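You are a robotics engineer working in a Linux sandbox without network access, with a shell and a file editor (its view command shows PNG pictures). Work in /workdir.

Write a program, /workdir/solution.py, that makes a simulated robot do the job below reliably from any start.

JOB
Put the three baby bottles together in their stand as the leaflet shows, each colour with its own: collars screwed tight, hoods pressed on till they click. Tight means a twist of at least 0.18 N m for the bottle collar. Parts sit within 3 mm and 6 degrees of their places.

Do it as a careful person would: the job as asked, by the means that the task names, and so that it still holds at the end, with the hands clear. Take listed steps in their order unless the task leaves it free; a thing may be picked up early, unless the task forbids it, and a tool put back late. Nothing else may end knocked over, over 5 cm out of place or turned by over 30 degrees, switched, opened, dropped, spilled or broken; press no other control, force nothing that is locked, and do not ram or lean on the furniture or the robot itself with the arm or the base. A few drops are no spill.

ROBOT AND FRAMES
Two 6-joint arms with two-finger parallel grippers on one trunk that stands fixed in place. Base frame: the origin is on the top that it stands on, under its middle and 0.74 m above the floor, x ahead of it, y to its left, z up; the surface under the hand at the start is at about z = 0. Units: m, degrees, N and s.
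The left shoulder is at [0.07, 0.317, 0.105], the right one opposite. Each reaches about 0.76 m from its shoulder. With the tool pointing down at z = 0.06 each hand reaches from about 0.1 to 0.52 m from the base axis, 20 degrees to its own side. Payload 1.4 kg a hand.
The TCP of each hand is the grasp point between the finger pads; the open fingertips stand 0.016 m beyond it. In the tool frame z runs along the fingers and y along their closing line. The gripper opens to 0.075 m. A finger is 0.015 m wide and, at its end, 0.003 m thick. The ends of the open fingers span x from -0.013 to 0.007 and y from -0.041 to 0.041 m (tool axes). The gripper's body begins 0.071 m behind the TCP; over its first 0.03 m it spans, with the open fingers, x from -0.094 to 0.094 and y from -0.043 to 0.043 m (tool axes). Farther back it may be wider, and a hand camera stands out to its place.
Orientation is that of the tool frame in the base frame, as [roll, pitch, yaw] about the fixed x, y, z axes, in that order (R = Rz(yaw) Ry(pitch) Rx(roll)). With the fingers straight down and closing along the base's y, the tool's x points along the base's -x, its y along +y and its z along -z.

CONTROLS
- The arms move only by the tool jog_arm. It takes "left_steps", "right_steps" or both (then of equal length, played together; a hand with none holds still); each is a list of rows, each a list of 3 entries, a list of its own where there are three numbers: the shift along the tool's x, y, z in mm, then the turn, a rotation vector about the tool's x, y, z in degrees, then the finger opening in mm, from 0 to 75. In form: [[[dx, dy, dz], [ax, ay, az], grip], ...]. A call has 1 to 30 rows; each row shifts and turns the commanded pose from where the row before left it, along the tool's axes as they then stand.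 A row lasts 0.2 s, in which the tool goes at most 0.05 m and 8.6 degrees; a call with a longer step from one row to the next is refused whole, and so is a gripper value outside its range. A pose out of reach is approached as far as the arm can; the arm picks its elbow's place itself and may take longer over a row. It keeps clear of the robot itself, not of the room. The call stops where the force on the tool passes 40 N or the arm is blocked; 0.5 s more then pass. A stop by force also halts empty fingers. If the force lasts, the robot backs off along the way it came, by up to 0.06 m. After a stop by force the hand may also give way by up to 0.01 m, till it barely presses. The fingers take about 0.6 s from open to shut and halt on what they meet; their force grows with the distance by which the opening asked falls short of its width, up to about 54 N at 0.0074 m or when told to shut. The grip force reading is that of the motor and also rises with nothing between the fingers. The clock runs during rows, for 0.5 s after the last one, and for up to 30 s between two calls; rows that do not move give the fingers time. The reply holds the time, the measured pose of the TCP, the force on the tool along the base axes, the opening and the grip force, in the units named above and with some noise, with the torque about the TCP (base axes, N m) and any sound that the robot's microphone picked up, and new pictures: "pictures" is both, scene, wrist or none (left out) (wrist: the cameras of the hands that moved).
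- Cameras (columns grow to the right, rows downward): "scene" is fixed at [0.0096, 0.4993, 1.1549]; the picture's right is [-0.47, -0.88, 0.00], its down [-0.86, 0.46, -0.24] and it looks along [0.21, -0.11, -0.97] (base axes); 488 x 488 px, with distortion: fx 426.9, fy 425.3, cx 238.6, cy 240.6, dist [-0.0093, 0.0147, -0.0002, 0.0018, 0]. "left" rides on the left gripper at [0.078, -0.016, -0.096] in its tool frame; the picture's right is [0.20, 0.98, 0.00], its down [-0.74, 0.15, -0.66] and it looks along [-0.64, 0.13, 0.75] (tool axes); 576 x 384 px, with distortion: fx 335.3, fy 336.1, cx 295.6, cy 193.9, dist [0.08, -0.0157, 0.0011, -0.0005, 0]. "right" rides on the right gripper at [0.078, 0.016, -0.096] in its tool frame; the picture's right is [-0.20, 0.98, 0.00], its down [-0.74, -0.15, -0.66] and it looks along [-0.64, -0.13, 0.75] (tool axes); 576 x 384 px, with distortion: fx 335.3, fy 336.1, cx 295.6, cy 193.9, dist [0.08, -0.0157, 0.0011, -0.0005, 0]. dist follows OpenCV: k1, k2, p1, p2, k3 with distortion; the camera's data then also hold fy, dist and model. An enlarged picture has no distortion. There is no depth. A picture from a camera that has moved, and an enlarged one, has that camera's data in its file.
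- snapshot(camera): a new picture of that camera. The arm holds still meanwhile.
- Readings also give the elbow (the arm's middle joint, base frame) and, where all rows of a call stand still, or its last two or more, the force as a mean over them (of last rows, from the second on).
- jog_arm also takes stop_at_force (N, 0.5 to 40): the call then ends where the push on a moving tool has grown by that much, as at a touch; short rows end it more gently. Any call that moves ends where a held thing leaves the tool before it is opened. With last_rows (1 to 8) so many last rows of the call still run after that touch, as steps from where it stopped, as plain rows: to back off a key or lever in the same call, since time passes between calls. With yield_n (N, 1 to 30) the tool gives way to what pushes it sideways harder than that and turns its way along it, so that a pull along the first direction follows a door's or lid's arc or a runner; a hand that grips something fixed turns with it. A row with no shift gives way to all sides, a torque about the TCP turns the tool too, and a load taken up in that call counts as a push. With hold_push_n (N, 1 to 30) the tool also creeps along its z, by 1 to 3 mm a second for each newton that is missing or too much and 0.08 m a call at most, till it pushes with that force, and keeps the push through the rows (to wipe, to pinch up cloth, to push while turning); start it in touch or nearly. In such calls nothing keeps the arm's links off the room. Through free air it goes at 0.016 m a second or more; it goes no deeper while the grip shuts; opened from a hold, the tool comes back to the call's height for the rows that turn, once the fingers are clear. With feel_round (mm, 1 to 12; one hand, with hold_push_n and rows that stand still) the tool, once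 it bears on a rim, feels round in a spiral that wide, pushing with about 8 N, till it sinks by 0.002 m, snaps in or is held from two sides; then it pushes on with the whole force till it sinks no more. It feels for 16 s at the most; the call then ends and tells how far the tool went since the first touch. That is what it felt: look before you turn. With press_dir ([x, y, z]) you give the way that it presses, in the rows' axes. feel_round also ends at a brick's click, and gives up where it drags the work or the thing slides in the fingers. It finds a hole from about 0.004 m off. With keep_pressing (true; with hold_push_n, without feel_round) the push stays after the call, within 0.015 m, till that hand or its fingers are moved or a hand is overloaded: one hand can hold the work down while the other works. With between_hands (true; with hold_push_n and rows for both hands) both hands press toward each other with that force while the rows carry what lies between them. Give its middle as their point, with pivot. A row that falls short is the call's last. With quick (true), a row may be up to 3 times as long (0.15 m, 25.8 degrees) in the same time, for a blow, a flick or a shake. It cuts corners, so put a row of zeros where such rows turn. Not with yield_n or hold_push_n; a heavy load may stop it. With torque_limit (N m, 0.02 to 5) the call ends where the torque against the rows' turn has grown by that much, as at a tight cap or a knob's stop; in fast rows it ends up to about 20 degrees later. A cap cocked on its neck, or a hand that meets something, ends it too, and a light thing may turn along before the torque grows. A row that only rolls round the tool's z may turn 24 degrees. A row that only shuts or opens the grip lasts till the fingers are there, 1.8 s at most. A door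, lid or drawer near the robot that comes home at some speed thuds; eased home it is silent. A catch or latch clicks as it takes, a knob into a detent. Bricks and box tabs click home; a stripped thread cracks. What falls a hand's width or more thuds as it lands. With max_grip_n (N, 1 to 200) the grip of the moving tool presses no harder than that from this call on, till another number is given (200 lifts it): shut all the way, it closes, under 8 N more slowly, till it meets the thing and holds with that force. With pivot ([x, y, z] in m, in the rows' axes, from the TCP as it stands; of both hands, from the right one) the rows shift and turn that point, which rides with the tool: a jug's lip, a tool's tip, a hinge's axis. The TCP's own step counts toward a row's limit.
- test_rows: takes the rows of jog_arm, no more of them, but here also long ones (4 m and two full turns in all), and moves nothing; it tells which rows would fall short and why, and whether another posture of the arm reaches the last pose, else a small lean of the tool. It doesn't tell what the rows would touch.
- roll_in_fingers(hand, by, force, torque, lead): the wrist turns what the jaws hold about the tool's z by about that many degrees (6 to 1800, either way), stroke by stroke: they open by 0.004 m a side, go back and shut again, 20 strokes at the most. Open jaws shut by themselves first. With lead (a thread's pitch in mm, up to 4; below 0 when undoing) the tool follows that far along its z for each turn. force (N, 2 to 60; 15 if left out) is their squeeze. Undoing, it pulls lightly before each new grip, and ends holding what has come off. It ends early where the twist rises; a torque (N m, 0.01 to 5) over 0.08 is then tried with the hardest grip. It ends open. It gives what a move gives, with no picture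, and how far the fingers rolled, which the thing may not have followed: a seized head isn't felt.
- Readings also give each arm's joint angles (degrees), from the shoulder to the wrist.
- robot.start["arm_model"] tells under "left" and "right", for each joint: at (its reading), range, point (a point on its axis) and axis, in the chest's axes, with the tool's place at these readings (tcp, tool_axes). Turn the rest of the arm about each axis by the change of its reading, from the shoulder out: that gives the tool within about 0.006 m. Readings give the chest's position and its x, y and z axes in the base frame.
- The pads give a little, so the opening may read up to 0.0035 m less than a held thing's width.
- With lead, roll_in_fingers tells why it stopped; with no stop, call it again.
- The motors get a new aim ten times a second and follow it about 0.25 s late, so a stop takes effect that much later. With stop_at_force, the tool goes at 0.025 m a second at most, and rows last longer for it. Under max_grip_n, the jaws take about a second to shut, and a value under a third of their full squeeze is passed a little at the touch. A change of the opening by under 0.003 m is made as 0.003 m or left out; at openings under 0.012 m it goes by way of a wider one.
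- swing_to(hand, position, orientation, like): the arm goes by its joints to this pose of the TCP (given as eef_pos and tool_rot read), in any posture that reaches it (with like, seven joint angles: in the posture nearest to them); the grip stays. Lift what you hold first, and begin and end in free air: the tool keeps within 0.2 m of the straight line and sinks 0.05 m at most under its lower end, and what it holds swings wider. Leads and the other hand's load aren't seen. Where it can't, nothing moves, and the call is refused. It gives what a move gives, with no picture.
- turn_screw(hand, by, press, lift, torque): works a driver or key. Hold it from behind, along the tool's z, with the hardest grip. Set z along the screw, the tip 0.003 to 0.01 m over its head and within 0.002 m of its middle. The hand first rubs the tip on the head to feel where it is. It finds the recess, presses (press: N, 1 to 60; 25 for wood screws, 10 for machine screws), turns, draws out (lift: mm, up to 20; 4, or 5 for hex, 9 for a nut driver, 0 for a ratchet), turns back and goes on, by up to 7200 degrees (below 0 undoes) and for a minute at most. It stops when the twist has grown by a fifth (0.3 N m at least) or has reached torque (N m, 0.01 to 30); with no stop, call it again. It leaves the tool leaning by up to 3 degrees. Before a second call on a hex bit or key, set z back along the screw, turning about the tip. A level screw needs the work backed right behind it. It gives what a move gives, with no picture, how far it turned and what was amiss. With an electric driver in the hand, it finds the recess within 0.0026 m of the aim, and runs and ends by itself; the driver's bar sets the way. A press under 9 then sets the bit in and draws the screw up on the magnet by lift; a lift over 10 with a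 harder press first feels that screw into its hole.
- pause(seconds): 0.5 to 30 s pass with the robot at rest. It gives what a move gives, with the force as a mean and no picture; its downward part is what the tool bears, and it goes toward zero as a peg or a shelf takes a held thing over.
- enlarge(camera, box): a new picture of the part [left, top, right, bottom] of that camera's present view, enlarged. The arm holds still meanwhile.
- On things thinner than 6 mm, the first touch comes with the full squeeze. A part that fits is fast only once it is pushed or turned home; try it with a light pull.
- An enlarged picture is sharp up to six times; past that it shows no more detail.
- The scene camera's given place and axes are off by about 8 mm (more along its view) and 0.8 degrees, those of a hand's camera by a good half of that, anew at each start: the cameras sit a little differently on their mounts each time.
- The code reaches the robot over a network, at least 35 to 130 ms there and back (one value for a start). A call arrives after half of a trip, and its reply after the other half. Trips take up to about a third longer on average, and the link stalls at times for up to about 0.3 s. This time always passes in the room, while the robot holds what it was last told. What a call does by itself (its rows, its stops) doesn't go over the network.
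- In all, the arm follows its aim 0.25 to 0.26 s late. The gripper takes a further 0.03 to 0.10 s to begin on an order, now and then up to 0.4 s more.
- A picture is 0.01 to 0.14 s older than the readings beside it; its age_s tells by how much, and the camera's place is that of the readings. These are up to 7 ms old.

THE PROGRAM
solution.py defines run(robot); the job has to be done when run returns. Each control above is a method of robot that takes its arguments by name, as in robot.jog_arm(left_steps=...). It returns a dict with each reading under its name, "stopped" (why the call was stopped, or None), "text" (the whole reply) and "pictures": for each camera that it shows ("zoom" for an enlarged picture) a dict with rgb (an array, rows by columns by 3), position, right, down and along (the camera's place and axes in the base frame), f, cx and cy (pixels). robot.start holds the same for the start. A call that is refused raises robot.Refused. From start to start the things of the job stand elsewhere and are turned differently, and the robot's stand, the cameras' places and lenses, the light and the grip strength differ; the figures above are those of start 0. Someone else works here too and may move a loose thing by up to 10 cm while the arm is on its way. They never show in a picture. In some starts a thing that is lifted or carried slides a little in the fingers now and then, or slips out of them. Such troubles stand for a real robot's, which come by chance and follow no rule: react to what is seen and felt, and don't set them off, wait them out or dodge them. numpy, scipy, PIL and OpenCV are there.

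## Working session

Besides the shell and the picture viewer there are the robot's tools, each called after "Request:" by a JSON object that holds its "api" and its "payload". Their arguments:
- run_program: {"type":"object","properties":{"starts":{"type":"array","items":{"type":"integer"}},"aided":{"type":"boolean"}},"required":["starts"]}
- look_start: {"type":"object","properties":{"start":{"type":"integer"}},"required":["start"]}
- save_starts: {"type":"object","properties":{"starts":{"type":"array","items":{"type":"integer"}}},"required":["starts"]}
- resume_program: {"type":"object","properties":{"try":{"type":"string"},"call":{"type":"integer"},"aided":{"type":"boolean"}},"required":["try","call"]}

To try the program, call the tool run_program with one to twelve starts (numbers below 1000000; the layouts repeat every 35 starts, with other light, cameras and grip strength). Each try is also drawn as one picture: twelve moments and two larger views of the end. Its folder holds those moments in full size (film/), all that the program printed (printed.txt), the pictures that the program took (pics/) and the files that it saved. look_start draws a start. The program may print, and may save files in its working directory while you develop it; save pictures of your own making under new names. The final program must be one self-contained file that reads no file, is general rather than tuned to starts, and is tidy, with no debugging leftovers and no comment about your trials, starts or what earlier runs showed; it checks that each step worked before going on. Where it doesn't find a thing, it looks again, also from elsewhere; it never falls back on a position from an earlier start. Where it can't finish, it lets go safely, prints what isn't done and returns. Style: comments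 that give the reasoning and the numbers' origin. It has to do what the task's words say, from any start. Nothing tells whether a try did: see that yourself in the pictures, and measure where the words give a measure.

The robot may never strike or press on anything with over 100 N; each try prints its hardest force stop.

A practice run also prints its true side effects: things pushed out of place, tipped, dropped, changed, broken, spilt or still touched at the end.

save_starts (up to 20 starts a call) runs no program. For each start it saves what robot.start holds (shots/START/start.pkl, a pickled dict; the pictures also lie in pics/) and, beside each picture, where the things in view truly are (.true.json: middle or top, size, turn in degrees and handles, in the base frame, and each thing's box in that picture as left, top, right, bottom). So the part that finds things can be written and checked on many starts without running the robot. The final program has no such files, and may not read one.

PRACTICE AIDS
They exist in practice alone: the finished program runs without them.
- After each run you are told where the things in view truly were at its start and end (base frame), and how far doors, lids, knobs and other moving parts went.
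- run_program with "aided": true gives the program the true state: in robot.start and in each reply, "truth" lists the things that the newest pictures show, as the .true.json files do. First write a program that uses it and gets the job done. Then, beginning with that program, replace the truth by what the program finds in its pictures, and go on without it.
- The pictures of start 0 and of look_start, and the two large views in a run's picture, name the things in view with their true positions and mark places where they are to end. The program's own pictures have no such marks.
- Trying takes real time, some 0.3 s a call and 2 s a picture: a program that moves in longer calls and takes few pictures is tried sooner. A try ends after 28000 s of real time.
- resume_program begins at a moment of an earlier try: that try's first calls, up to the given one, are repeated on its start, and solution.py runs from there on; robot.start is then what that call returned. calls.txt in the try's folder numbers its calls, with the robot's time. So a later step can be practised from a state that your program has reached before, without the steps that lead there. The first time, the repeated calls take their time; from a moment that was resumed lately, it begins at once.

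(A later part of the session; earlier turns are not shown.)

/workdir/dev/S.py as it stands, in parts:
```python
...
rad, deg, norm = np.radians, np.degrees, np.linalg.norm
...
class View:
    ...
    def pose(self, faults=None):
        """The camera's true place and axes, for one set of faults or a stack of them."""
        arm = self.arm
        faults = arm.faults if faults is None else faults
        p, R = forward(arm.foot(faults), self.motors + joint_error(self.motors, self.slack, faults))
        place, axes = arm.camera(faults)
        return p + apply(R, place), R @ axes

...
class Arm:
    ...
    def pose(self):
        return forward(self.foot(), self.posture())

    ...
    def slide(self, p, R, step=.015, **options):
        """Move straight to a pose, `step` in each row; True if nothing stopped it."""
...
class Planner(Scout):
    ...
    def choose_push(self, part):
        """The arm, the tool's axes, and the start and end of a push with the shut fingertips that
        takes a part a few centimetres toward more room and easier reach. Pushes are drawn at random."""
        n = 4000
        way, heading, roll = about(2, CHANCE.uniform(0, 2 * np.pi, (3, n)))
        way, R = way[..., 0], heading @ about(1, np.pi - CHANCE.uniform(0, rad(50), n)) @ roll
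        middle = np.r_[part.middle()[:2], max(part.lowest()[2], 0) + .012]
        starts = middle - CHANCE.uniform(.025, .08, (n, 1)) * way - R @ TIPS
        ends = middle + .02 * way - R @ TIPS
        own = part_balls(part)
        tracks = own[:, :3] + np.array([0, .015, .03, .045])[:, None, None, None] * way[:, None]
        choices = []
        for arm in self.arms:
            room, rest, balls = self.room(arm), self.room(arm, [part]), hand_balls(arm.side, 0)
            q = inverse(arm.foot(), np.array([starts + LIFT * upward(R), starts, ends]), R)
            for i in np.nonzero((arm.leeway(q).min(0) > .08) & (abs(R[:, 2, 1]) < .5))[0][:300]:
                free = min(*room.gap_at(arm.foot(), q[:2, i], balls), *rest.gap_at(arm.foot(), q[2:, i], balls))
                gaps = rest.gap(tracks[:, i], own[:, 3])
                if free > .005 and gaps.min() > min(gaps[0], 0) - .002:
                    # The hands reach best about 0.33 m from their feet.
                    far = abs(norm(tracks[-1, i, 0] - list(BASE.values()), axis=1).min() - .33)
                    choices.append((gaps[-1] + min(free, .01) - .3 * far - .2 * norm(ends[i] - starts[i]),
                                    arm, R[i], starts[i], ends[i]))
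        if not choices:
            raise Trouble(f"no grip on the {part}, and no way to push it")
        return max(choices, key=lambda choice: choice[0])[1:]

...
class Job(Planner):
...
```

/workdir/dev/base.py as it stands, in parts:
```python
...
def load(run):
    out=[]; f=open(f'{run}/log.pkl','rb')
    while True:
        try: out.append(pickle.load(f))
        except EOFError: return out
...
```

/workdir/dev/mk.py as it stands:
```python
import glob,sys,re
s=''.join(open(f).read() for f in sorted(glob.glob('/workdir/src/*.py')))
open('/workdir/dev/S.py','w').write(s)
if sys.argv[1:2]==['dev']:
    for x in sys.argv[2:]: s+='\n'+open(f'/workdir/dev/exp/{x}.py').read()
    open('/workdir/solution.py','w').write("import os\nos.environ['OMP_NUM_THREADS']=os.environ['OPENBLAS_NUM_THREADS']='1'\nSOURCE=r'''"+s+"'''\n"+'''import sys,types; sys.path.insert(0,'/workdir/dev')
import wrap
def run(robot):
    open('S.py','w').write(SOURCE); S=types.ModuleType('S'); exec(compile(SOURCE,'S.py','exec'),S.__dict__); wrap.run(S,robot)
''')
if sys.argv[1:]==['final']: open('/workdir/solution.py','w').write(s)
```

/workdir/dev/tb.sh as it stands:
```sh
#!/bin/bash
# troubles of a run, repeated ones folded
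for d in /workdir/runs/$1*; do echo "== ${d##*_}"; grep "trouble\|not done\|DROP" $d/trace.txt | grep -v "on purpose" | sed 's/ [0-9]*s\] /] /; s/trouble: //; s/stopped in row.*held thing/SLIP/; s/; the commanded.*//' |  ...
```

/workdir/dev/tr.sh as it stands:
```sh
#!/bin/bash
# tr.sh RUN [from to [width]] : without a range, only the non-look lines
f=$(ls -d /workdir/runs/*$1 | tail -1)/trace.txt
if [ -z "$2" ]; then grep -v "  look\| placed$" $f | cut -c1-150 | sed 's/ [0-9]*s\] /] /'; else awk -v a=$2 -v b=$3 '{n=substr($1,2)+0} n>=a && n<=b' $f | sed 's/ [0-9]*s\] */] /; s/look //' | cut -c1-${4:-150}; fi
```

```bash
cd /workdir && python3 - <<'E'
import sys; sys.path.insert(0,'dev'); from ed import *
sub('60',"- .3 * far -","- .6 * far -")
E
cat > dev/exp/poke.py <<'E'

_rng=np.random.default_rng(); _cg=Job.choose_grip; _lg=Job.let_go; _count=Counter()
def choose_grip_(self,part,stack):
    if norm((part.place-stack[0].place)[:2])>.04 and _count['n']<5 and _rng.random()<.3:
        _count['n']+=1; return None
    return _cg(self,part,stack)
Job.choose_grip=choose_grip_
def let_go_(self,arm,place,axis,rise):
    if arm.load.kind=='vent' and axis[2]>.99:
        p,R=arm.pose(); a=_rng.uniform(0,6.3); arm.slide(p+[.003*np.cos(a),.003*np.sin(a),.005],R)
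    return _lg(self,arm,place,axis,rise)
Job.let_go=let_go_
E
python3 dev/mk.py dev poke
```

```text
(no output)
```

Request:
{"api": "run_program", "payload": {"starts": [148,153,146,152,48,29], "aided": true}}

```text
start 148: the program ran to its end; ended at 1461 s after 789 calls; force stops 0; side effects: none; picture: runs/034_start148/film.png
truly, at the start (base frame, m): bottle stand middle [0.39, 0.202, 0.016], turned -125.0 degrees; baby bottle middle [0.397, 0.63, 0.063], turned 106.0 degrees; bottle vent middle [0.185, 0.44, 0.012], turned 27.0 degrees; bottle teat middle [0.061, 0.556, 0.019], turned -73.0 degrees; baby bottle middle [0.504, 0.619, 0.063], turned 125.0 degrees; bottle vent middle [0.347, 0.513, 0.02], turned -171.0 degrees; bottle teat middle [0.391, 0.397, 0.022], turned -168.0 degrees; baby bottle middle [0.12, 0.51, 0.026], turned 92.0 degrees; bottle vent middle [0.46, 0.525, 0.02], turned -7.0 degrees; bottle teat middle [0.471, 0.404, 0.024], turned -18.0 degrees; bottle collar middle [0.335, -0.109, 0.022], turned -13.0 degrees; teat hood middle [0.408, -0.128, 0.032], turned -174.0 degrees; bottle collar middle [0.228, -0.017, 0.022], turned -48.0 degrees; teat hood middle [0.554, -0.148, 0.03], turned -63.0 degrees; bottle collar middle [0.363, 0.012, 0.022], turned -109.0 degrees; teat hood middle [0.244, -0.131, 0.032], turned -69.0 degrees
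truly, at the end (base frame, m): bottle stand middle [0.39, 0.202, 0.016], turned -125.0 degrees; baby bottle middle [0.441, 0.274, 0.064], turned 35.0 degrees; baby bottle middle [0.39, 0.202, 0.064], turned 18.0 degrees; bottle vent middle [0.441, 0.275, 0.09], turned -16.0 degrees; baby bottle middle [0.34, 0.13, 0.064], turned -171.0 degrees; bottle collar middle [0.441, 0.274, 0.12], turned -92.0 degrees; teat hood middle [0.441, 0.274, 0.15], turned -104.0 degrees; bottle collar middle [0.39, 0.202, 0.12], turned 33.0 degrees; teat hood middle [0.39, 0.202, 0.15], turned -34.0 degrees; bottle collar middle [0.34, 0.13, 0.12], turned 146.0 degrees; teat hood middle [0.34, 0.13, 0.15], turned -33.0 degrees; drying board middle [0.375, 0.535, 0.022], turned -90.0 degrees
END [6.0, 6.0, 6.0] MB 237 troubles 0 calls 789 robot 1461 wall 2230 cpu 81

start 153: the program ran to its end; ended at 1848 s after 1074 calls; force stops 0; side effects: none; picture: runs/034_start153/film.png
truly, at the start (base frame, m): bottle stand middle [0.262, 0.272, 0.016], turned 158.0 degrees; baby bottle middle [0.279, 0.787, 0.026], turned 178.0 degrees; bottle vent middle [0.096, 0.506, 0.017], turned 108.0 degrees; bottle teat middle [0.008, 0.533, 0.019], turned -7.0 degrees; baby bottle middle [0.417, 0.588, 0.063], turned -80.0 degrees; bottle vent middle [0.29, 0.613, 0.02], turned 73.0 degrees; bottle teat middle [0.339, 0.524, 0.027], turned -27.0 degrees; baby bottle middle [0.156, 0.69, 0.063], turned -60.0 degrees; bottle vent middle [0.419, 0.712, 0.016], turned 115.0 degrees; bottle teat middle [0.261, 0.454, 0.022], turned 102.0 degrees; bottle collar middle [0.379, 0.067, 0.019], turned 9.0 degrees; teat hood middle [0.363, -0.143, 0.032], turned 111.0 degrees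; bottle collar middle [0.157, 0.063, 0.022], turned 4.0 degrees; teat hood middle [0.373, -0.011, 0.032], turned 168.0 degrees; bottle collar middle [0.283, 0.03, 0.022], turned 83.0 degrees; teat hood middle [0.102, -0.104, 0.032], turned 49.0 degrees
truly, at the end (base frame, m): bottle stand middle [0.262, 0.272, 0.016], turned 158.0 degrees; baby bottle middle [0.344, 0.239, 0.064], turned -158.0 degrees; bottle vent middle [0.262, 0.272, 0.09], turned 141.0 degrees; baby bottle middle [0.263, 0.272, 0.064], turned -131.0 degrees; baby bottle middle [0.181, 0.306, 0.064], turned -158.0 degrees; bottle vent middle [0.343, 0.239, 0.09], turned 81.0 degrees; bottle collar middle [0.344, 0.239, 0.12], turned -172.0 degrees; teat hood middle [0.344, 0.239, 0.15], turned 164.0 degrees; bottle collar middle [0.263, 0.272, 0.12], turned 30.0 degrees; teat hood middle [0.263, 0.272, 0.15], turned -166.0 degrees; bottle collar middle [0.181, 0.306, 0.12], turned 19.0 degrees; teat hood middle [0.181, 0.306, 0.15], turned -128.0 degrees; drying board middle [0.265, 0.578, 0.022], turned -96.0 degrees
426 the right arm was out of reach
477 the left arm was stopped in row 4 (left hand): the held thing left the tool; the 
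END [6.0, 6.0, 6.0] MB 251 troubles 3 calls 1074 robot 1848 wall 2768 cpu 119

start 146: the program ran to its end; ended at 1480 s after 818 calls; force stops 0; side effects: none; picture: runs/034_start146/film.png
truly, at the start (base frame, m): bottle stand middle [0.356, 0.161, 0.016], turned -15.0 degrees; baby bottle middle [0.309, 0.604, 0.063], turned 172.0 degrees; bottle vent middle [0.144, 0.442, 0.016], turned -39.0 degrees; bottle teat middle [0.22, 0.522, 0.027], turned -142.0 degrees; baby bottle middle [0.43, 0.565, 0.063], turned -180.0 degrees; bottle vent middle [0.321, 0.485, 0.02], turned 79.0 degrees; bottle teat middle [0.293, 0.404, 0.027], turned -121.0 degrees; baby bottle middle [0.22, 0.626, 0.063], turned 13.0 degrees; bottle vent middle [0.442, 0.382, 0.017], turned 167.0 degrees; bottle teat middle [0.546, 0.491, 0.019], turned 38.0 degrees; teat hood middle [0.3, -0.192, 0.032], turned -6.0 degrees; bottle collar middle [0.24, 0.031, 0.022], turned 24.0 degrees; teat hood middle [0.464, -0.182, 0.032], turned -51.0 degrees; bottle collar middle [0.501, -0.06, 0.019], turned -103.0 degrees; teat hood middle [0.175, -0.143, 0.032], turned -175.0 degrees; drying board middle [0.315, 0.511, 0.022], turned -88.0 degrees
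truly, at the end (base frame, m): bottle stand middle [0.357, 0.161, 0.016], turned -15.0 degrees; baby bottle middle [0.272, 0.183, 0.064], turned 37.0 degrees; baby bottle middle [0.357, 0.161, 0.064], turned 88.0 degrees; baby bottle middle [0.442, 0.138, 0.064], turned -111.0 degrees; bottle vent middle [0.357, 0.162, 0.09], turned 17.0 degrees; bottle collar middle [0.272, 0.183, 0.12], turned 175.0 degrees; teat hood middle [0.272, 0.183, 0.15], turned 27.0 degrees; bottle collar middle [0.357, 0.161, 0.12], turned -66.0 degrees; teat hood middle [0.357, 0.161, 0.15], turned -28.0 degrees; bottle collar middle [0.442, 0.138, 0.12], turned -151.0 degrees; teat hood middle [0.442, 0.138, 0.15], turned -133.0 degrees; drying board middle [0.315, 0.511, 0.022], turned -88.0 degrees
291 the left arm was stopped in row 7 (left hand): the held thing left the tool; the 
END [6.0, 6.0, 6.0] MB 234 troubles 1 calls 818 robot 1480 wall 2225 cpu 83

start 152: the program ran to its end; ended at 1468 s after 813 calls; force stops 0; side effects: none; picture: runs/034_start152/film.png
truly, at the start (base frame, m): bottle stand middle [0.35, 0.293, 0.016], turned 158.0 degrees; baby bottle middle [0.34, 0.79, 0.026], turned -174.0 degrees; bottle vent middle [0.184, 0.695, 0.012], turned -19.0 degrees; bottle teat middle [0.237, 0.478, 0.027], turned -62.0 degrees; baby bottle middle [0.617, 0.709, 0.026], turned -84.0 degrees; bottle vent middle [0.486, 0.446, 0.017], turned 133.0 degrees; bottle teat middle [0.333, 0.549, 0.027], turned -100.0 degrees; baby bottle middle [0.26, 0.699, 0.063], turned -62.0 degrees; bottle vent middle [0.417, 0.709, 0.016], turned -17.0 degrees; bottle teat middle [0.544, 0.576, 0.024], turned -74.0 degrees; bottle collar middle [0.408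, -0.17, 0.022], turned 95.0 degrees; teat hood middle [0.314, -0.18, 0.032], turned -91.0 degrees; bottle collar middle [0.23, 0.002, 0.022], turned -173.0 degrees; bottle collar middle [0.344, -0.049, 0.022], turned 119.0 degrees; teat hood middle [0.198, -0.102, 0.028], turned 58.0 degrees; drying board middle [0.375, 0.585, 0.022], turned -90.0 degrees
truly, at the end (base frame, m): bottle stand middle [0.351, 0.293, 0.016], turned 157.0 degrees; baby bottle middle [0.433, 0.259, 0.064], turned 104.0 degrees; baby bottle middle [0.351, 0.293, 0.064], turned -7.0 degrees; bottle vent middle [0.351, 0.292, 0.09], turned 160.0 degrees; baby bottle middle [0.27, 0.327, 0.064], turned -115.0 degrees; bottle collar middle [0.433, 0.259, 0.12], turned 64.0 degrees; teat hood middle [0.433, 0.259, 0.15], turned -18.0 degrees; bottle collar middle [0.351, 0.293, 0.12], turned 140.0 degrees; teat hood middle [0.351, 0.293, 0.15], turned -119.0 degrees; bottle collar middle [0.27, 0.327, 0.12], turned 55.0 degrees; teat hood middle [0.27, 0.327, 0.15], turned -141.0 degrees; drying board middle [0.376, 0.584, 0.022], turned -90.0 degrees
END [6.0, 6.0, 6.0] MB 236 troubles 0 calls 813 robot 1468 wall 2183 cpu 74

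start 48: the program ran to its end; ended at 1904 s after 1088 calls; force stops 0; side effects: none; picture: runs/034_start48/film.png
truly, at the start (base frame, m): bottle stand middle [0.262, 0.272, 0.016], turned 158.0 degrees; baby bottle middle [0.279, 0.787, 0.026], turned 178.0 degrees; bottle vent middle [0.096, 0.506, 0.017], turned 108.0 degrees; bottle teat middle [0.008, 0.533, 0.019], turned -7.0 degrees; baby bottle middle [0.417, 0.588, 0.063], turned -80.0 degrees; bottle vent middle [0.29, 0.613, 0.02], turned 73.0 degrees; bottle teat middle [0.339, 0.524, 0.027], turned -27.0 degrees; baby bottle middle [0.156, 0.69, 0.063], turned -60.0 degrees; bottle vent middle [0.419, 0.712, 0.016], turned 115.0 degrees; bottle teat middle [0.261, 0.454, 0.022], turned 102.0 degrees; teat hood middle [0.363, -0.143, 0.032], turned 111.0 degrees; bottle collar middle [0.157, 0.063, 0.022], turned 4.0 degrees; teat hood middle [0.373, -0.011, 0.032], turned 168.0 degrees; bottle collar middle [0.283, 0.03, 0.022], turned 83.0 degrees; teat hood middle [0.102, -0.104, 0.032], turned 49.0 degrees; leaflet middle [0.557, 0.262, 0.133], turned -92.0 degrees
truly, at the end (base frame, m): bottle stand middle [0.262, 0.272, 0.016], turned 158.0 degrees; baby bottle middle [0.344, 0.239, 0.064], turned 153.0 degrees; baby bottle middle [0.262, 0.272, 0.064], turned 61.0 degrees; bottle vent middle [0.344, 0.239, 0.09], turned 141.0 degrees; baby bottle middle [0.181, 0.305, 0.064], turned 156.0 degrees; bottle collar middle [0.344, 0.239, 0.12], turned -177.0 degrees; teat hood middle [0.344, 0.239, 0.15], turned 163.0 degrees; bottle collar middle [0.262, 0.272, 0.12], turned -15.0 degrees; teat hood middle [0.262, 0.272, 0.15], turned -160.0 degrees; bottle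 collar middle [0.181, 0.305, 0.12], turned 34.0 degrees; teat hood middle [0.181, 0.305, 0.15], turned -128.0 degrees; drying board middle [0.275, 0.593, 0.022], turned -92.0 degrees
171 no grip on the green bottle, and no way to push it
522 the beige teat is no longer where it was
END [6.0, 6.0, 6.0] MB 243 troubles 3 calls 1088 robot 1904 wall 2823 cpu 100

start 29: the program ran to its end; ended at 1522 s after 860 calls; force stops 1, the hardest at 40 N; side effects: none; picture: runs/034_start29/film.png
truly, at the start (base frame, m): bottle stand middle [0.378, 0.036, 0.016], turned -4.0 degrees; baby bottle middle [0.375, 0.45, 0.063], turned -90.0 degrees; bottle vent middle [0.182, 0.323, 0.012], turned -134.0 degrees; baby bottle middle [0.439, 0.287, 0.063], turned -126.0 degrees; bottle vent middle [0.375, 0.373, 0.05], turned -90.0 degrees; bottle teat middle [0.549, 0.33, 0.023], turned 72.0 degrees; baby bottle middle [0.302, 0.479, 0.063], turned 171.0 degrees; bottle vent middle [0.534, 0.405, 0.017], turned -161.0 degrees; bottle teat middle [0.521, 0.256, 0.024], turned -147.0 degrees; bottle collar middle [0.315, -0.195, 0.022], turned -79.0 degrees; teat hood middle [0.34, -0.348, 0.032], turned 61.0 degrees; bottle collar middle [0.238, -0.163, 0.022], turned -15.0 degrees; teat hood middle [0.422, -0.276, 0.032], turned 92.0 degrees; bottle collar middle [0.471, -0.367, 0.022], turned -161.0 degrees; teat hood middle [0.256, -0.309, 0.032], turned 172.0 degrees; drying board middle [0.346, -0.253, 0.004], turned -99.0 degrees
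truly, at the end (base frame, m): bottle stand middle [0.379, 0.036, 0.016], turned -4.0 degrees; baby bottle middle [0.291, 0.043, 0.064], turned -131.0 degrees; bottle vent middle [0.468, 0.03, 0.09], turned -57.0 degrees; bottle teat middle [0.468, 0.031, 0.146], turned 108.0 degrees; baby bottle middle [0.38, 0.037, 0.064], turned 174.0 degrees; baby bottle middle [0.468, 0.03, 0.064], turned 176.0 degrees; bottle teat middle [0.379, 0.037, 0.146], turned 155.0 degrees; bottle collar middle [0.291, 0.043, 0.12], turned -169.0 degrees; teat hood middle [0.291, 0.043, 0.15], turned 156.0 degrees; bottle collar middle [0.38, 0.037, 0.12], turned -103.0 degrees; teat hood middle [0.38, 0.037, 0.15], turned 139.0 degrees; bottle collar middle [0.468, 0.03, 0.12], turned 75.0 degrees; teat hood middle [0.468, 0.03, 0.15], turned 125.0 degrees; drying board middle [0.355, 0.467, 0.022], turned -102.0 degrees; drip dish middle [0.095, 0.765, 0.023], turned -90.0 degrees; wooden knob middle [0.008, 0.765, 0.028], turned -90.0 degrees
290 the left arm was stopped in row 7 (left hand): the held thing left the tool; the 
326 the left arm does not reach
END [6.0, 6.0, 6.0] MB 236 troubles 2 calls 860 robot 1522 wall 2290 cpu 100
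```

```bash
cd /workdir; dev/tb.sh 034; for d in runs/034*; do echo == $d; grep "nudge\|tap \|back_out\|sits False" $d/trace.txt | cut -c1-170| sed 's/ [0-9]*s\] /] /'; done
```

```text
== start146
[291] the left arm was SLIP left the tool
== start148

== start152

== start153
[426] the right arm was out of reach; [477] the left arm was SLIP left the tool x2
== start29
[290] the left arm was SLIP left the tool; [326] the left arm does not reach
== start48
[171] no grip on the green bottle, and no way to push it; [522] the beige teat is no longer where it was; [534] the left arm was SLIP left the tool
== runs/034_start146
[133] nudge pink bottle [0.31 0.61 0.07] axis [0.02 0.01 1.  ] left from [0.36 0.62 0.03] to [0.3  0.59 0.03] z [-0.04  0.14 -0.99] 0.3s
[324] nudge beige teat [0.29 0.4  0.02] axis [0.01 0.   1.  ] left from [0.27 0.38 0.03] to [0.31 0.4  0.03] z [-0.26  0.45 -0.85] 0.2s
[404] nudge green collar [0.24 0.03 0.02] axis [0.01 0.01 1.  ] left from [0.26 0.07 0.04] to [0.24 0.01 0.04] z [ 0.    0.03 -1.  ] 0.5s
[745] nudge yellow hood [ 0.17 -0.14  0.03] axis [0.01 0.   1.  ] right from [ 0.15 -0.19  0.04] to [ 0.19 -0.13  0.04] z [-0.03 -0.01 -1.  ] 0.4s
== runs/034_start148
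[114] nudge green bottle [0.5  0.62 0.07] axis [ 0.02 -0.    1.  ] left from [0.53 0.58 0.03] to [0.49 0.63 0.03] z [ 0.05  0.34 -0.94] 0.2s
[165] nudge green bottle [0.47 0.74 0.03] axis [-0.06  1.    0.  ] left from [0.52 0.74 0.03] to [0.44 0.73 0.03] z [ 0.43  0.39 -0.81] 0.1s
[175] nudge green bottle [0.41 0.75 0.03] axis [0.25 0.97 0.01] left from [0.47 0.76 0.03] to [0.39 0.74 0.03] z [ 0.49  0.28 -0.82] 0.2s
[206] nudge green bottle [0.15 0.6  0.03] axis [ 1.   -0.   -0.02] left from [0.19 0.56 0.03] to [0.14 0.61 0.03] z [ 0.09  0.13 -0.99] 0.2s
[216] nudge green bottle [0.11 0.62 0.03] axis [ 0.99  0.14 -0.01] left from [0.16 0.59 0.03] to [0.1  0.63 0.03] z [-0.2   0.1  -0.97] 0.2s
== runs/034_start152
[266] nudge blue vent [0.16 0.68 0.02] axis [-0.44 -0.87  0.22] left from [0.16 0.72 0.03] to [0.16 0.66 0.03] z [-0.03  0.02 -1.  ] 0.2s
[305] nudge blue vent [0.18 0.66 0.02] axis [-0.18 -0.96  0.21] left from [0.2  0.67 0.03] to [0.17 0.63 0.03] z [-0.02  0.22 -0.97] 0.2s
[315] nudge blue vent [0.15 0.65 0.02] axis [-0.39 -0.9   0.2 ] left from [0.15 0.69 0.03] to [0.16 0.63 0.03] z [-0.45  0.27 -0.85] 0.2s
[325] nudge blue vent [0.16 0.62 0.02] axis [-0.69 -0.7   0.22] left from [0.16 0.65 0.03] to [0.15 0.6  0.03] z [ 0.49  0.07 -0.87] 0.3s
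[358] nudge beige teat [0.33 0.55 0.02] axis [ 0.02 -0.    1.  ] left from [0.33 0.57 0.04] to [0.32 0.53 0.04] z [ 0.02  0.08 -1.  ] 0.3s
== runs/034_start153
[188] nudge yellow bottle [0.16 0.69 0.08] axis [0.01 0.01 1.  ] left from [0.19 0.75 0.03] to [0.15 0.67 0.03] z [-0.06  0.12 -0.99] 0.2s
[250] nudge blue vent [0.31 0.61 0.02] axis [ 0.87 -0.45  0.2 ] left from [0.33 0.57 0.04] to [0.3  0.62 0.04] z [ 0.12 -0.13 -0.98] 0.2s
[259] nudge blue vent [0.44 0.72 0.01] axis [0.9  0.44 0.07] left from [0.47 0.78 0.03] to [0.42 0.7  0.03] z [ 0.2   0.42 -0.88] 0.2s
[323] nudge blue vent [0.3  0.63 0.02] axis [ 0.47 -0.86  0.2 ] left from [0.34 0.62 0.03] to [0.28 0.64 0.03] z [ 0.14 -0.03 -0.99] 0.3s
[381] nudge blue vent [0.27 0.62 0.02] axis [ 0.37 -0.91  0.2 ] left from [0.3  0.64 0.03] to [0.25 0.62 0.03] z [ 0.04  0.06 -1.  ] 0.3s
== runs/034_start29
[136] nudge pink bottle [0.37 0.45 0.08] axis [0.02 0.   1.  ] left from [0.41 0.38 0.04] to [0.37 0.47 0.04] z [ 0.07  0.02 -1.  ] 0.3s
[148] nudge yellow bottle [0.28 0.49 0.08] axis [0.01 0.   1.  ] left from [0.26 0.41 0.04] to [0.27 0.51 0.04] z [ 0.15 -0.03 -0.99] 0.3s
[225] nudge blue vent [0.53 0.42 0.02] axis [-0.33  0.89  0.33] left from [0.55 0.39 0.03] to [0.51 0.44 0.03] z [ 0.42  0.38 -0.83] 0.2s
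[233] nudge blue vent [0.37 0.37 0.07] axis [ 0.   -0.01  1.  ] left from [0.39 0.3  0.04] to [0.38 0.39 0.04] z [-0.   -0.01 -1.  ] 0.2s
[271] nudge blue vent [0.36 0.43 0.07] axis [-0.    0.01  1.  ] left from [0.39 0.39 0.04] to [0.35 0.44 0.04] z [-0.  0. -1.] 0.2s
== runs/034_start48
[131] nudge green bottle [0.42 0.59 0.07] axis [0.02 0.   1.  ] left from [0.4  0.63 0.03] to [0.42 0.57 0.03] z [ 0.03  0.08 -1.  ] 0.3s
[161] nudge yellow bottle [0.16 0.69 0.08] axis [0.01 0.   1.  ] left from [0.2  0.73 0.03] to [0.15 0.67 0.03] z [-0.    0.13 -0.99] 0.3s
[231] nudge green bottle [0.52 0.55 0.02] axis [ 0.99 -0.11 -0.01] left from [0.55 0.59 0.03] to [0.51 0.54 0.03] z [ 0.61 -0.01 -0.79] 0.2s
[239] nudge yellow bottle [0.21 0.18 0.03] axis [ 0.7  -0.71 -0.01] right from [0.21 0.24 0.03] to [0.2  0.15 0.03] z [ 0.28  0.49 -0.83] 0.5s
[523] back_out [0.01 0.53 0.04]
[524] back_out [0.01 0.51 0.08]
```

```bash
cd /workdir; cat src/18_faults.py; sed -n 135,176p src/20_sight.py; python3 dev/mk.py final; awk 'length>120' solution.py | wc -l; awk 'length>125{print FILENAME": "FNR": "length}' solution.py; head -12 solution.py; grep -n "print(" solution.py
```

```text
# ------------------------------------------------------------------------------ the arms' faults
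# What separates an arm's readings from the truth, and the size to expect of each: the joints'
# zero offsets, their sag per N m, half their play, a rest that wanders as the posture changes,
# the shift and turn of the camera's mount, and a shift of the whole arm.

OFFSET, SAG, PLAY, WANDER, MOUNT_SHIFT, MOUNT_TURN, FOOT = (
    slice(a, b) for a, b in ((0, 6), (6, 12), (12, 18), (18, 24), (24, 27), (27, 30), (30, 33)))
FAULT_SPREAD = np.r_[rad([.5, .5, .5, 2.3, 2, 2.2]), rad([1e-3, .05, .07, .3, 1, 1e-3]), rad([.05] + [.03] * 5),
                     rad([.07, .07, .07, .12, .12, .12]), [.005] * 3, rad([.5] * 3), [.003] * 3]
USUAL_PLAY = rad([.11] + [.02] * 5)


def joint_error(motors, slack, faults):
    return (faults[..., OFFSET] + faults[..., SAG] * weight_torque(motors)
            + faults[..., PLAY] * slack + faults[..., WANDER])


def fault_covariance():
    """The readings put the TCP within a few mm although the wrist is degrees off: so, with the
    tool upright in the middle of the arm's range, the shift makes up for the joints' errors."""
    middle = np.array([.34, 0, .13])
    q = inverse(0, middle, about(1, np.pi))
    mixing = np.diag(FAULT_SPREAD)
    mixing[FOOT] -= jacobian(0, q, middle).T @ (mixing[OFFSET] + weight_torque(q)[:, None] * mixing[SAG])
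    return mixing @ mixing.T
        t = np.where(((h - h0) * (h - h1) <= 0) & (t > 0), t, np.inf)
    return t.min(0), t.argmin(0)


def edges_of(view, thing, others):
    """Points on the edges that the part shows, past the fingers and the other things."""
    axes = thing.axes()
    eye, outline = np.linalg.solve(axes, -thing.place), np.array(OUTLINE[thing.kind]) / 1000
    printed = np.array(PRINTED.get(thing.kind, [])).reshape(-1, 2) / 1000
    points, strokes = [], []                        # each point stands for a short stroke of its edge
    for r, h in [*np.unique(outline[outline[:, 0] > 0], axis=0), *printed]:
        count = int(r / .0005) + 6
        x, y = np.cos(np.arange(count) * 2 * np.pi / count), np.sin(np.arange(count) * 2 * np.pi / count)
        if thing.kind == "bottle":                  # its far side is too pale through the plastic
            x, y = np.array([x, y])[:, x * eye[0] + y * eye[1] > r]
        points.append(np.c_[r * x, r * y, h + 0 * x])
        strokes.append(np.c_[-y, x, 0 * x] * 2 * np.pi * r / count)
    sorts = np.concatenate([np.full(len(p), LINE if i >= len(points) - len(printed) else RIM) for i, p in enumerate(points)])
    for (r0, h0), (r1, h1) in zip(outline, outline[1:]):
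        grazing = (r0 + (r1 - r0) / (h1 - h0 + 1e-9) * (eye[2] - h0)) / (np.hypot(*eye[:2]) + 1e-9)
        count = int(np.hypot(r1 - r0, h1 - h0) / .0025) + 1
        for side in (1, -1) if abs(grazing) < 1 else ():
            out = about(2, np.arctan2(eye[1], eye[0]) + side * np.arccos(grazing))[:, 0]
            stroke = ((r1 - r0) * out + (h1 - h0) * UP) / count
            points.append(r0 * out + h0 * UP + (np.arange(count)[:, None] + .5) * stroke)
            strokes.append(np.tile(stroke, (count, 1)))
    points, strokes = thing.place + np.concatenate(points) @ axes.T, np.concatenate(strokes) @ axes.T
    sorts = np.r_[sorts, np.full(len(points) - len(sorts), RIM)]
    if not len(points):
        return Edges(*[np.zeros(0)] * 5, 0)
    pixels = view.pixel(points)
    along = view.pixel(points + strokes / 2) - view.pixel(points - strokes / 2)
    lengths, normals, depth = norm(along, axis=1), unit(along[:, ::-1] * [1, -1]), points[:, 2]

    # A ray just on either side of each point tells what sort of edge it lies on, if any.
    aside = normals * np.maximum(.3, .00012 * view.f / depth)[:, None]
    reach, piece = (x.reshape(2, -1) for x in cast(thing, view.ray(np.r_[pixels - aside, pixels + aside])))
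    hit, faces = np.isfinite(reach), unit(np.diff(outline, axis=0))
    normals[hit[1] & ~hit[0]] *= -1
    front = reach.min(0) > depth - .004
    rim = (hit[0] != hit[1]) & front & (sorts == RIM)
    crease = hit.all(0) & front & (reach.min(0) < depth + .004) & (sorts == RIM)
20
solution.py: 525: 129
solution.py: 801: 127
solution.py: 892: 127
solution.py: 913: 128
solution.py: 1043: 126
solution.py: 1044: 127
solution.py: 1348: 126
solution.py: 1754: 126
solution.py: 1977: 126
from collections import Counter, namedtuple
from contextlib import suppress
from copy import copy

import cv2
import numpy as np
from scipy.linalg import block_diag
from scipy.ndimage import map_coordinates
from scipy.optimize import least_squares
from scipy.spatial import ConvexHull
from scipy.spatial.transform import Rotation

1888:            print(f"{part} placed")
1968:        print(f"{collar} tight")
2005:        print(f"{hood} clicked")
2011:        print(f"trouble: {trouble}")
2112:            print(f"{colour} bottle done" if stage == 6 else
```

```bash
cd /workdir && dev/tr.sh 034_start29 296 330 200 | cut -c1-200 | tail -12; dev/tr.sh 034_start153 405 430 200 | grep -v "^\[[0-9]*\] [lr] " ; dev/tr.sh 034_start48 155 175 200;  grep -h "force\|40 N" runs/034_start29/calls.txt | head -3 | cut -c1-200
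```

```text
[314] l  watch<line_up bv*71/4 e(2.2,-1.3,-0.6) t1/1 gh92/9 yc82/5 gb87/5 e(0.2,0.7,-0.2) t0/0 yb89/5
[315] l  watch<line_up bv*71/4 e(1.9,-1.2,-0.5) t0/1 gh93/9 yc83/5 gb87/5 e(0.2,0.7,-0.2) t0/0 yb88/5
[316] let_go off [ 2.1  -1.13  7.55] F [0.  0.2 2.2] 
[320] l  sits<accept gh93/5 yc90/7 bv95/4
[322] l  inspect<sits gc92/4 gr76/3 pc89/8 pr72/4 yr85/3 gh93/6 bv97/5 bv93/7 e(-0.1,0.6,-0.3) t0/0 gb52/10 e(-0.1,-0.2,-0.2) t0/0 pb53/6 yb77/10
[322] sits True [-0.24  0.92 -0.12] tilt 0.4
[322] blue vent placed
[324] l  inspect<find bv81/3 bt88/10 bt93/6 -blue vent
[324] grip blue vent [0.6  0.49 0.01] axis [-0.06  0.97  0.22] left lean -70 h 75 q [ 20.  64.  33.  67.  13. 110.] 0.1s
[326] l  check<pick bv93/10 e(2.4,3.4,-1.9) t77/78
[326] trouble: the left arm does not reach
[329] l  inspect<find bv1/10! e(2.4,3.4,-1.9) t77/78 bt25/8! +beige teat[0.55 0.36 0.03] +blue vent[0.62 0.49 0.04] -beige teat
[407] let_go off [0. 0. 0.] F [ 0.5 -0.1  5.3] 
[412] grip blue vent [0.27 0.15 0.02] axis [-0.97  0.    0.23] right lean 55 h 75 q [  80.   45.   71.   60.   21. -100.] 0.3s
[425] put blue vent lean 55 open 0.035 q [78. 39. 67. 20. -9. -6.]
[426] trouble: the right arm was out of reach
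[427] put blue vent lean 55 open 0.035 q [78. 39. 67. 20. -9. -6.]
[155] let_go off [0. 0. 0.] F [-0.5  0.1  5.8] 
[158] l  set_down pb92/10 e(-5.1,-0.5,1.7) t90/90
[161] l  inspect<find bv68/10 bv95/4 bv79/10 bt84/10 yb91/10
[161] nudge yellow bottle [0.16 0.69 0.08] axis [0.01 0.   1.  ] left from [0.2  0.73 0.03] to [0.15 0.67 0.03] z [-0.    0.13 -0.99] 0.3s
[169] l  find bv84/5 bv80/10 bt94/7 bt96/10 +green bottle[0.52 0.55 0.02]
[171] l  inspect<find bt94/4 gb91/10
[171] trouble: no grip on the green bottle, and no way to push it
[175] r  inspect<find ph87/10 pb93/10
[175] grip pink bottle [ 0.24 -0.24  0.03] axis [ 0.37 -0.93 -0.  ] right lean 50 h 68 q [-18.  13. 130.  65. -30.  42.] 0.4s
```

```bash
cd /workdir; ls; ls src; wc -l src/*.py; cat src/00_head.py; cat dev/mk.py; awk 'length>120 {print FILENAME": "FNR": "length}' src/*.py
```

```text
dev
old
pics
runs
shots
solution.py
src
start0
v
00_head.py
10_kin.py
15_parts.py
17_hand.py
18_faults.py
20_sight.py
30_world.py
40_plan.py
45_arm.py
47_hold.py
50_job.py
60_job.py
    73 src/00_head.py
    67 src/10_kin.py
    84 src/15_parts.py
    59 src/17_hand.py
    27 src/18_faults.py
   392 src/20_sight.py
   272 src/30_world.py
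   117 src/40_plan.py
   174 src/45_arm.py
    95 src/47_hold.py
   157 src/50_job.py
   609 src/60_job.py
  2126 total
from collections import Counter, namedtuple
from contextlib import suppress
from copy import copy

import cv2
import numpy as np
from scipy.linalg import block_diag
from scipy.ndimage import map_coordinates
from scipy.optimize import least_squares
from scipy.spatial import ConvexHull
from scipy.spatial.transform import Rotation

rad, deg, norm = np.radians, np.degrees, np.linalg.norm
UP = np.array([0., 0., 1.])
SIDES = ("left", "right")
CHANCE = np.random.default_rng(0)


class Trouble(Exception):
    """A step did not come out as it should; the caller looks again and tries anew."""


# ------------------------------------------------------------------------------ geometry

def unit(v):
    return v / np.maximum(norm(v, axis=-1, keepdims=True), 1e-12)


def about(axis, angle):
    """Rotation matrices round coordinate axis 0, 1 or 2."""
    angle = np.asarray(angle, float)
    i, j = (axis + 1) % 3, (axis + 2) % 3
    R = np.zeros(angle.shape + (3, 3))
    R[..., axis, axis] = 1
    R[..., i, i] = R[..., j, j] = np.cos(angle)
    R[..., j, i] = np.sin(angle)
    R[..., i, j] = -R[..., j, i]
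    return R


def turn(vector):
    return Rotation.from_rotvec(vector).as_matrix()


def turn_of(R):
    return Rotation.from_matrix(R).as_rotvec()


def apply(R, v):
    return (R @ np.asarray(v)[..., None])[..., 0]


def angle_between(a, b):
    return np.arccos(np.clip(np.sum(a * b, -1), -1, 1))


def swing(a, b):
    """The least rotation that takes direction a to direction b."""
    return turn(unit(np.cross(a, b) + [0, 1e-9, 0]) * angle_between(a, b)[..., None])


def frame(axis):
    """The frame whose z is the axis and whose y is level."""
    return about(2, np.arctan2(axis[..., 1], axis[..., 0])) @ about(1, angle_between(axis, UP))


def ramp(x, low, high):
    return np.clip((x - low) / (high - low), 0, 1)


def camera_pose(picture):
    axes = np.array([picture["right"], picture["down"], picture["along"]]).T
    return np.array(picture["position"]), turn(turn_of(axes))
import glob,sys,re
s=''.join(open(f).read() for f in sorted(glob.glob('/workdir/src/*.py')))
open('/workdir/dev/S.py','w').write(s)
if sys.argv[1:2]==['dev']:
    for x in sys.argv[2:]: s+='\n'+open(f'/workdir/dev/exp/{x}.py').read()
    open('/workdir/solution.py','w').write("import os\nos.environ['OMP_NUM_THREADS']=os.environ['OPENBLAS_NUM_THREADS']='1'\nSOURCE=r'''"+s+"'''\n"+'''import sys,types; sys.path.insert(0,'/workdir/dev')
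import wrap
def run(robot):
    open('S.py','w').write(SOURCE); S=types.ModuleType('S'); exec(compile(SOURCE,'S.py','exec'),S.__dict__); wrap.run(S,robot)
''')
if sys.argv[1:]==['final']: open('/workdir/solution.py','w').write(s)
src/20_sight.py: 152: 125
src/20_sight.py: 192: 122
src/20_sight.py: 213: 125
src/20_sight.py: 215: 129
src/20_sight.py: 390: 122
src/30_world.py: 93: 121
src/30_world.py: 99: 127
src/30_world.py: 150: 122
src/30_world.py: 190: 127
src/30_world.py: 211: 128
src/40_plan.py: 69: 126
src/40_plan.py: 70: 127
src/47_hold.py: 83: 126
src/47_hold.py: 86: 121
src/50_job.py: 57: 123
src/50_job.py: 134: 123
src/60_job.py: 33: 121
src/60_job.py: 43: 121
src/60_job.py: 237: 126
src/60_job.py: 460: 126
```

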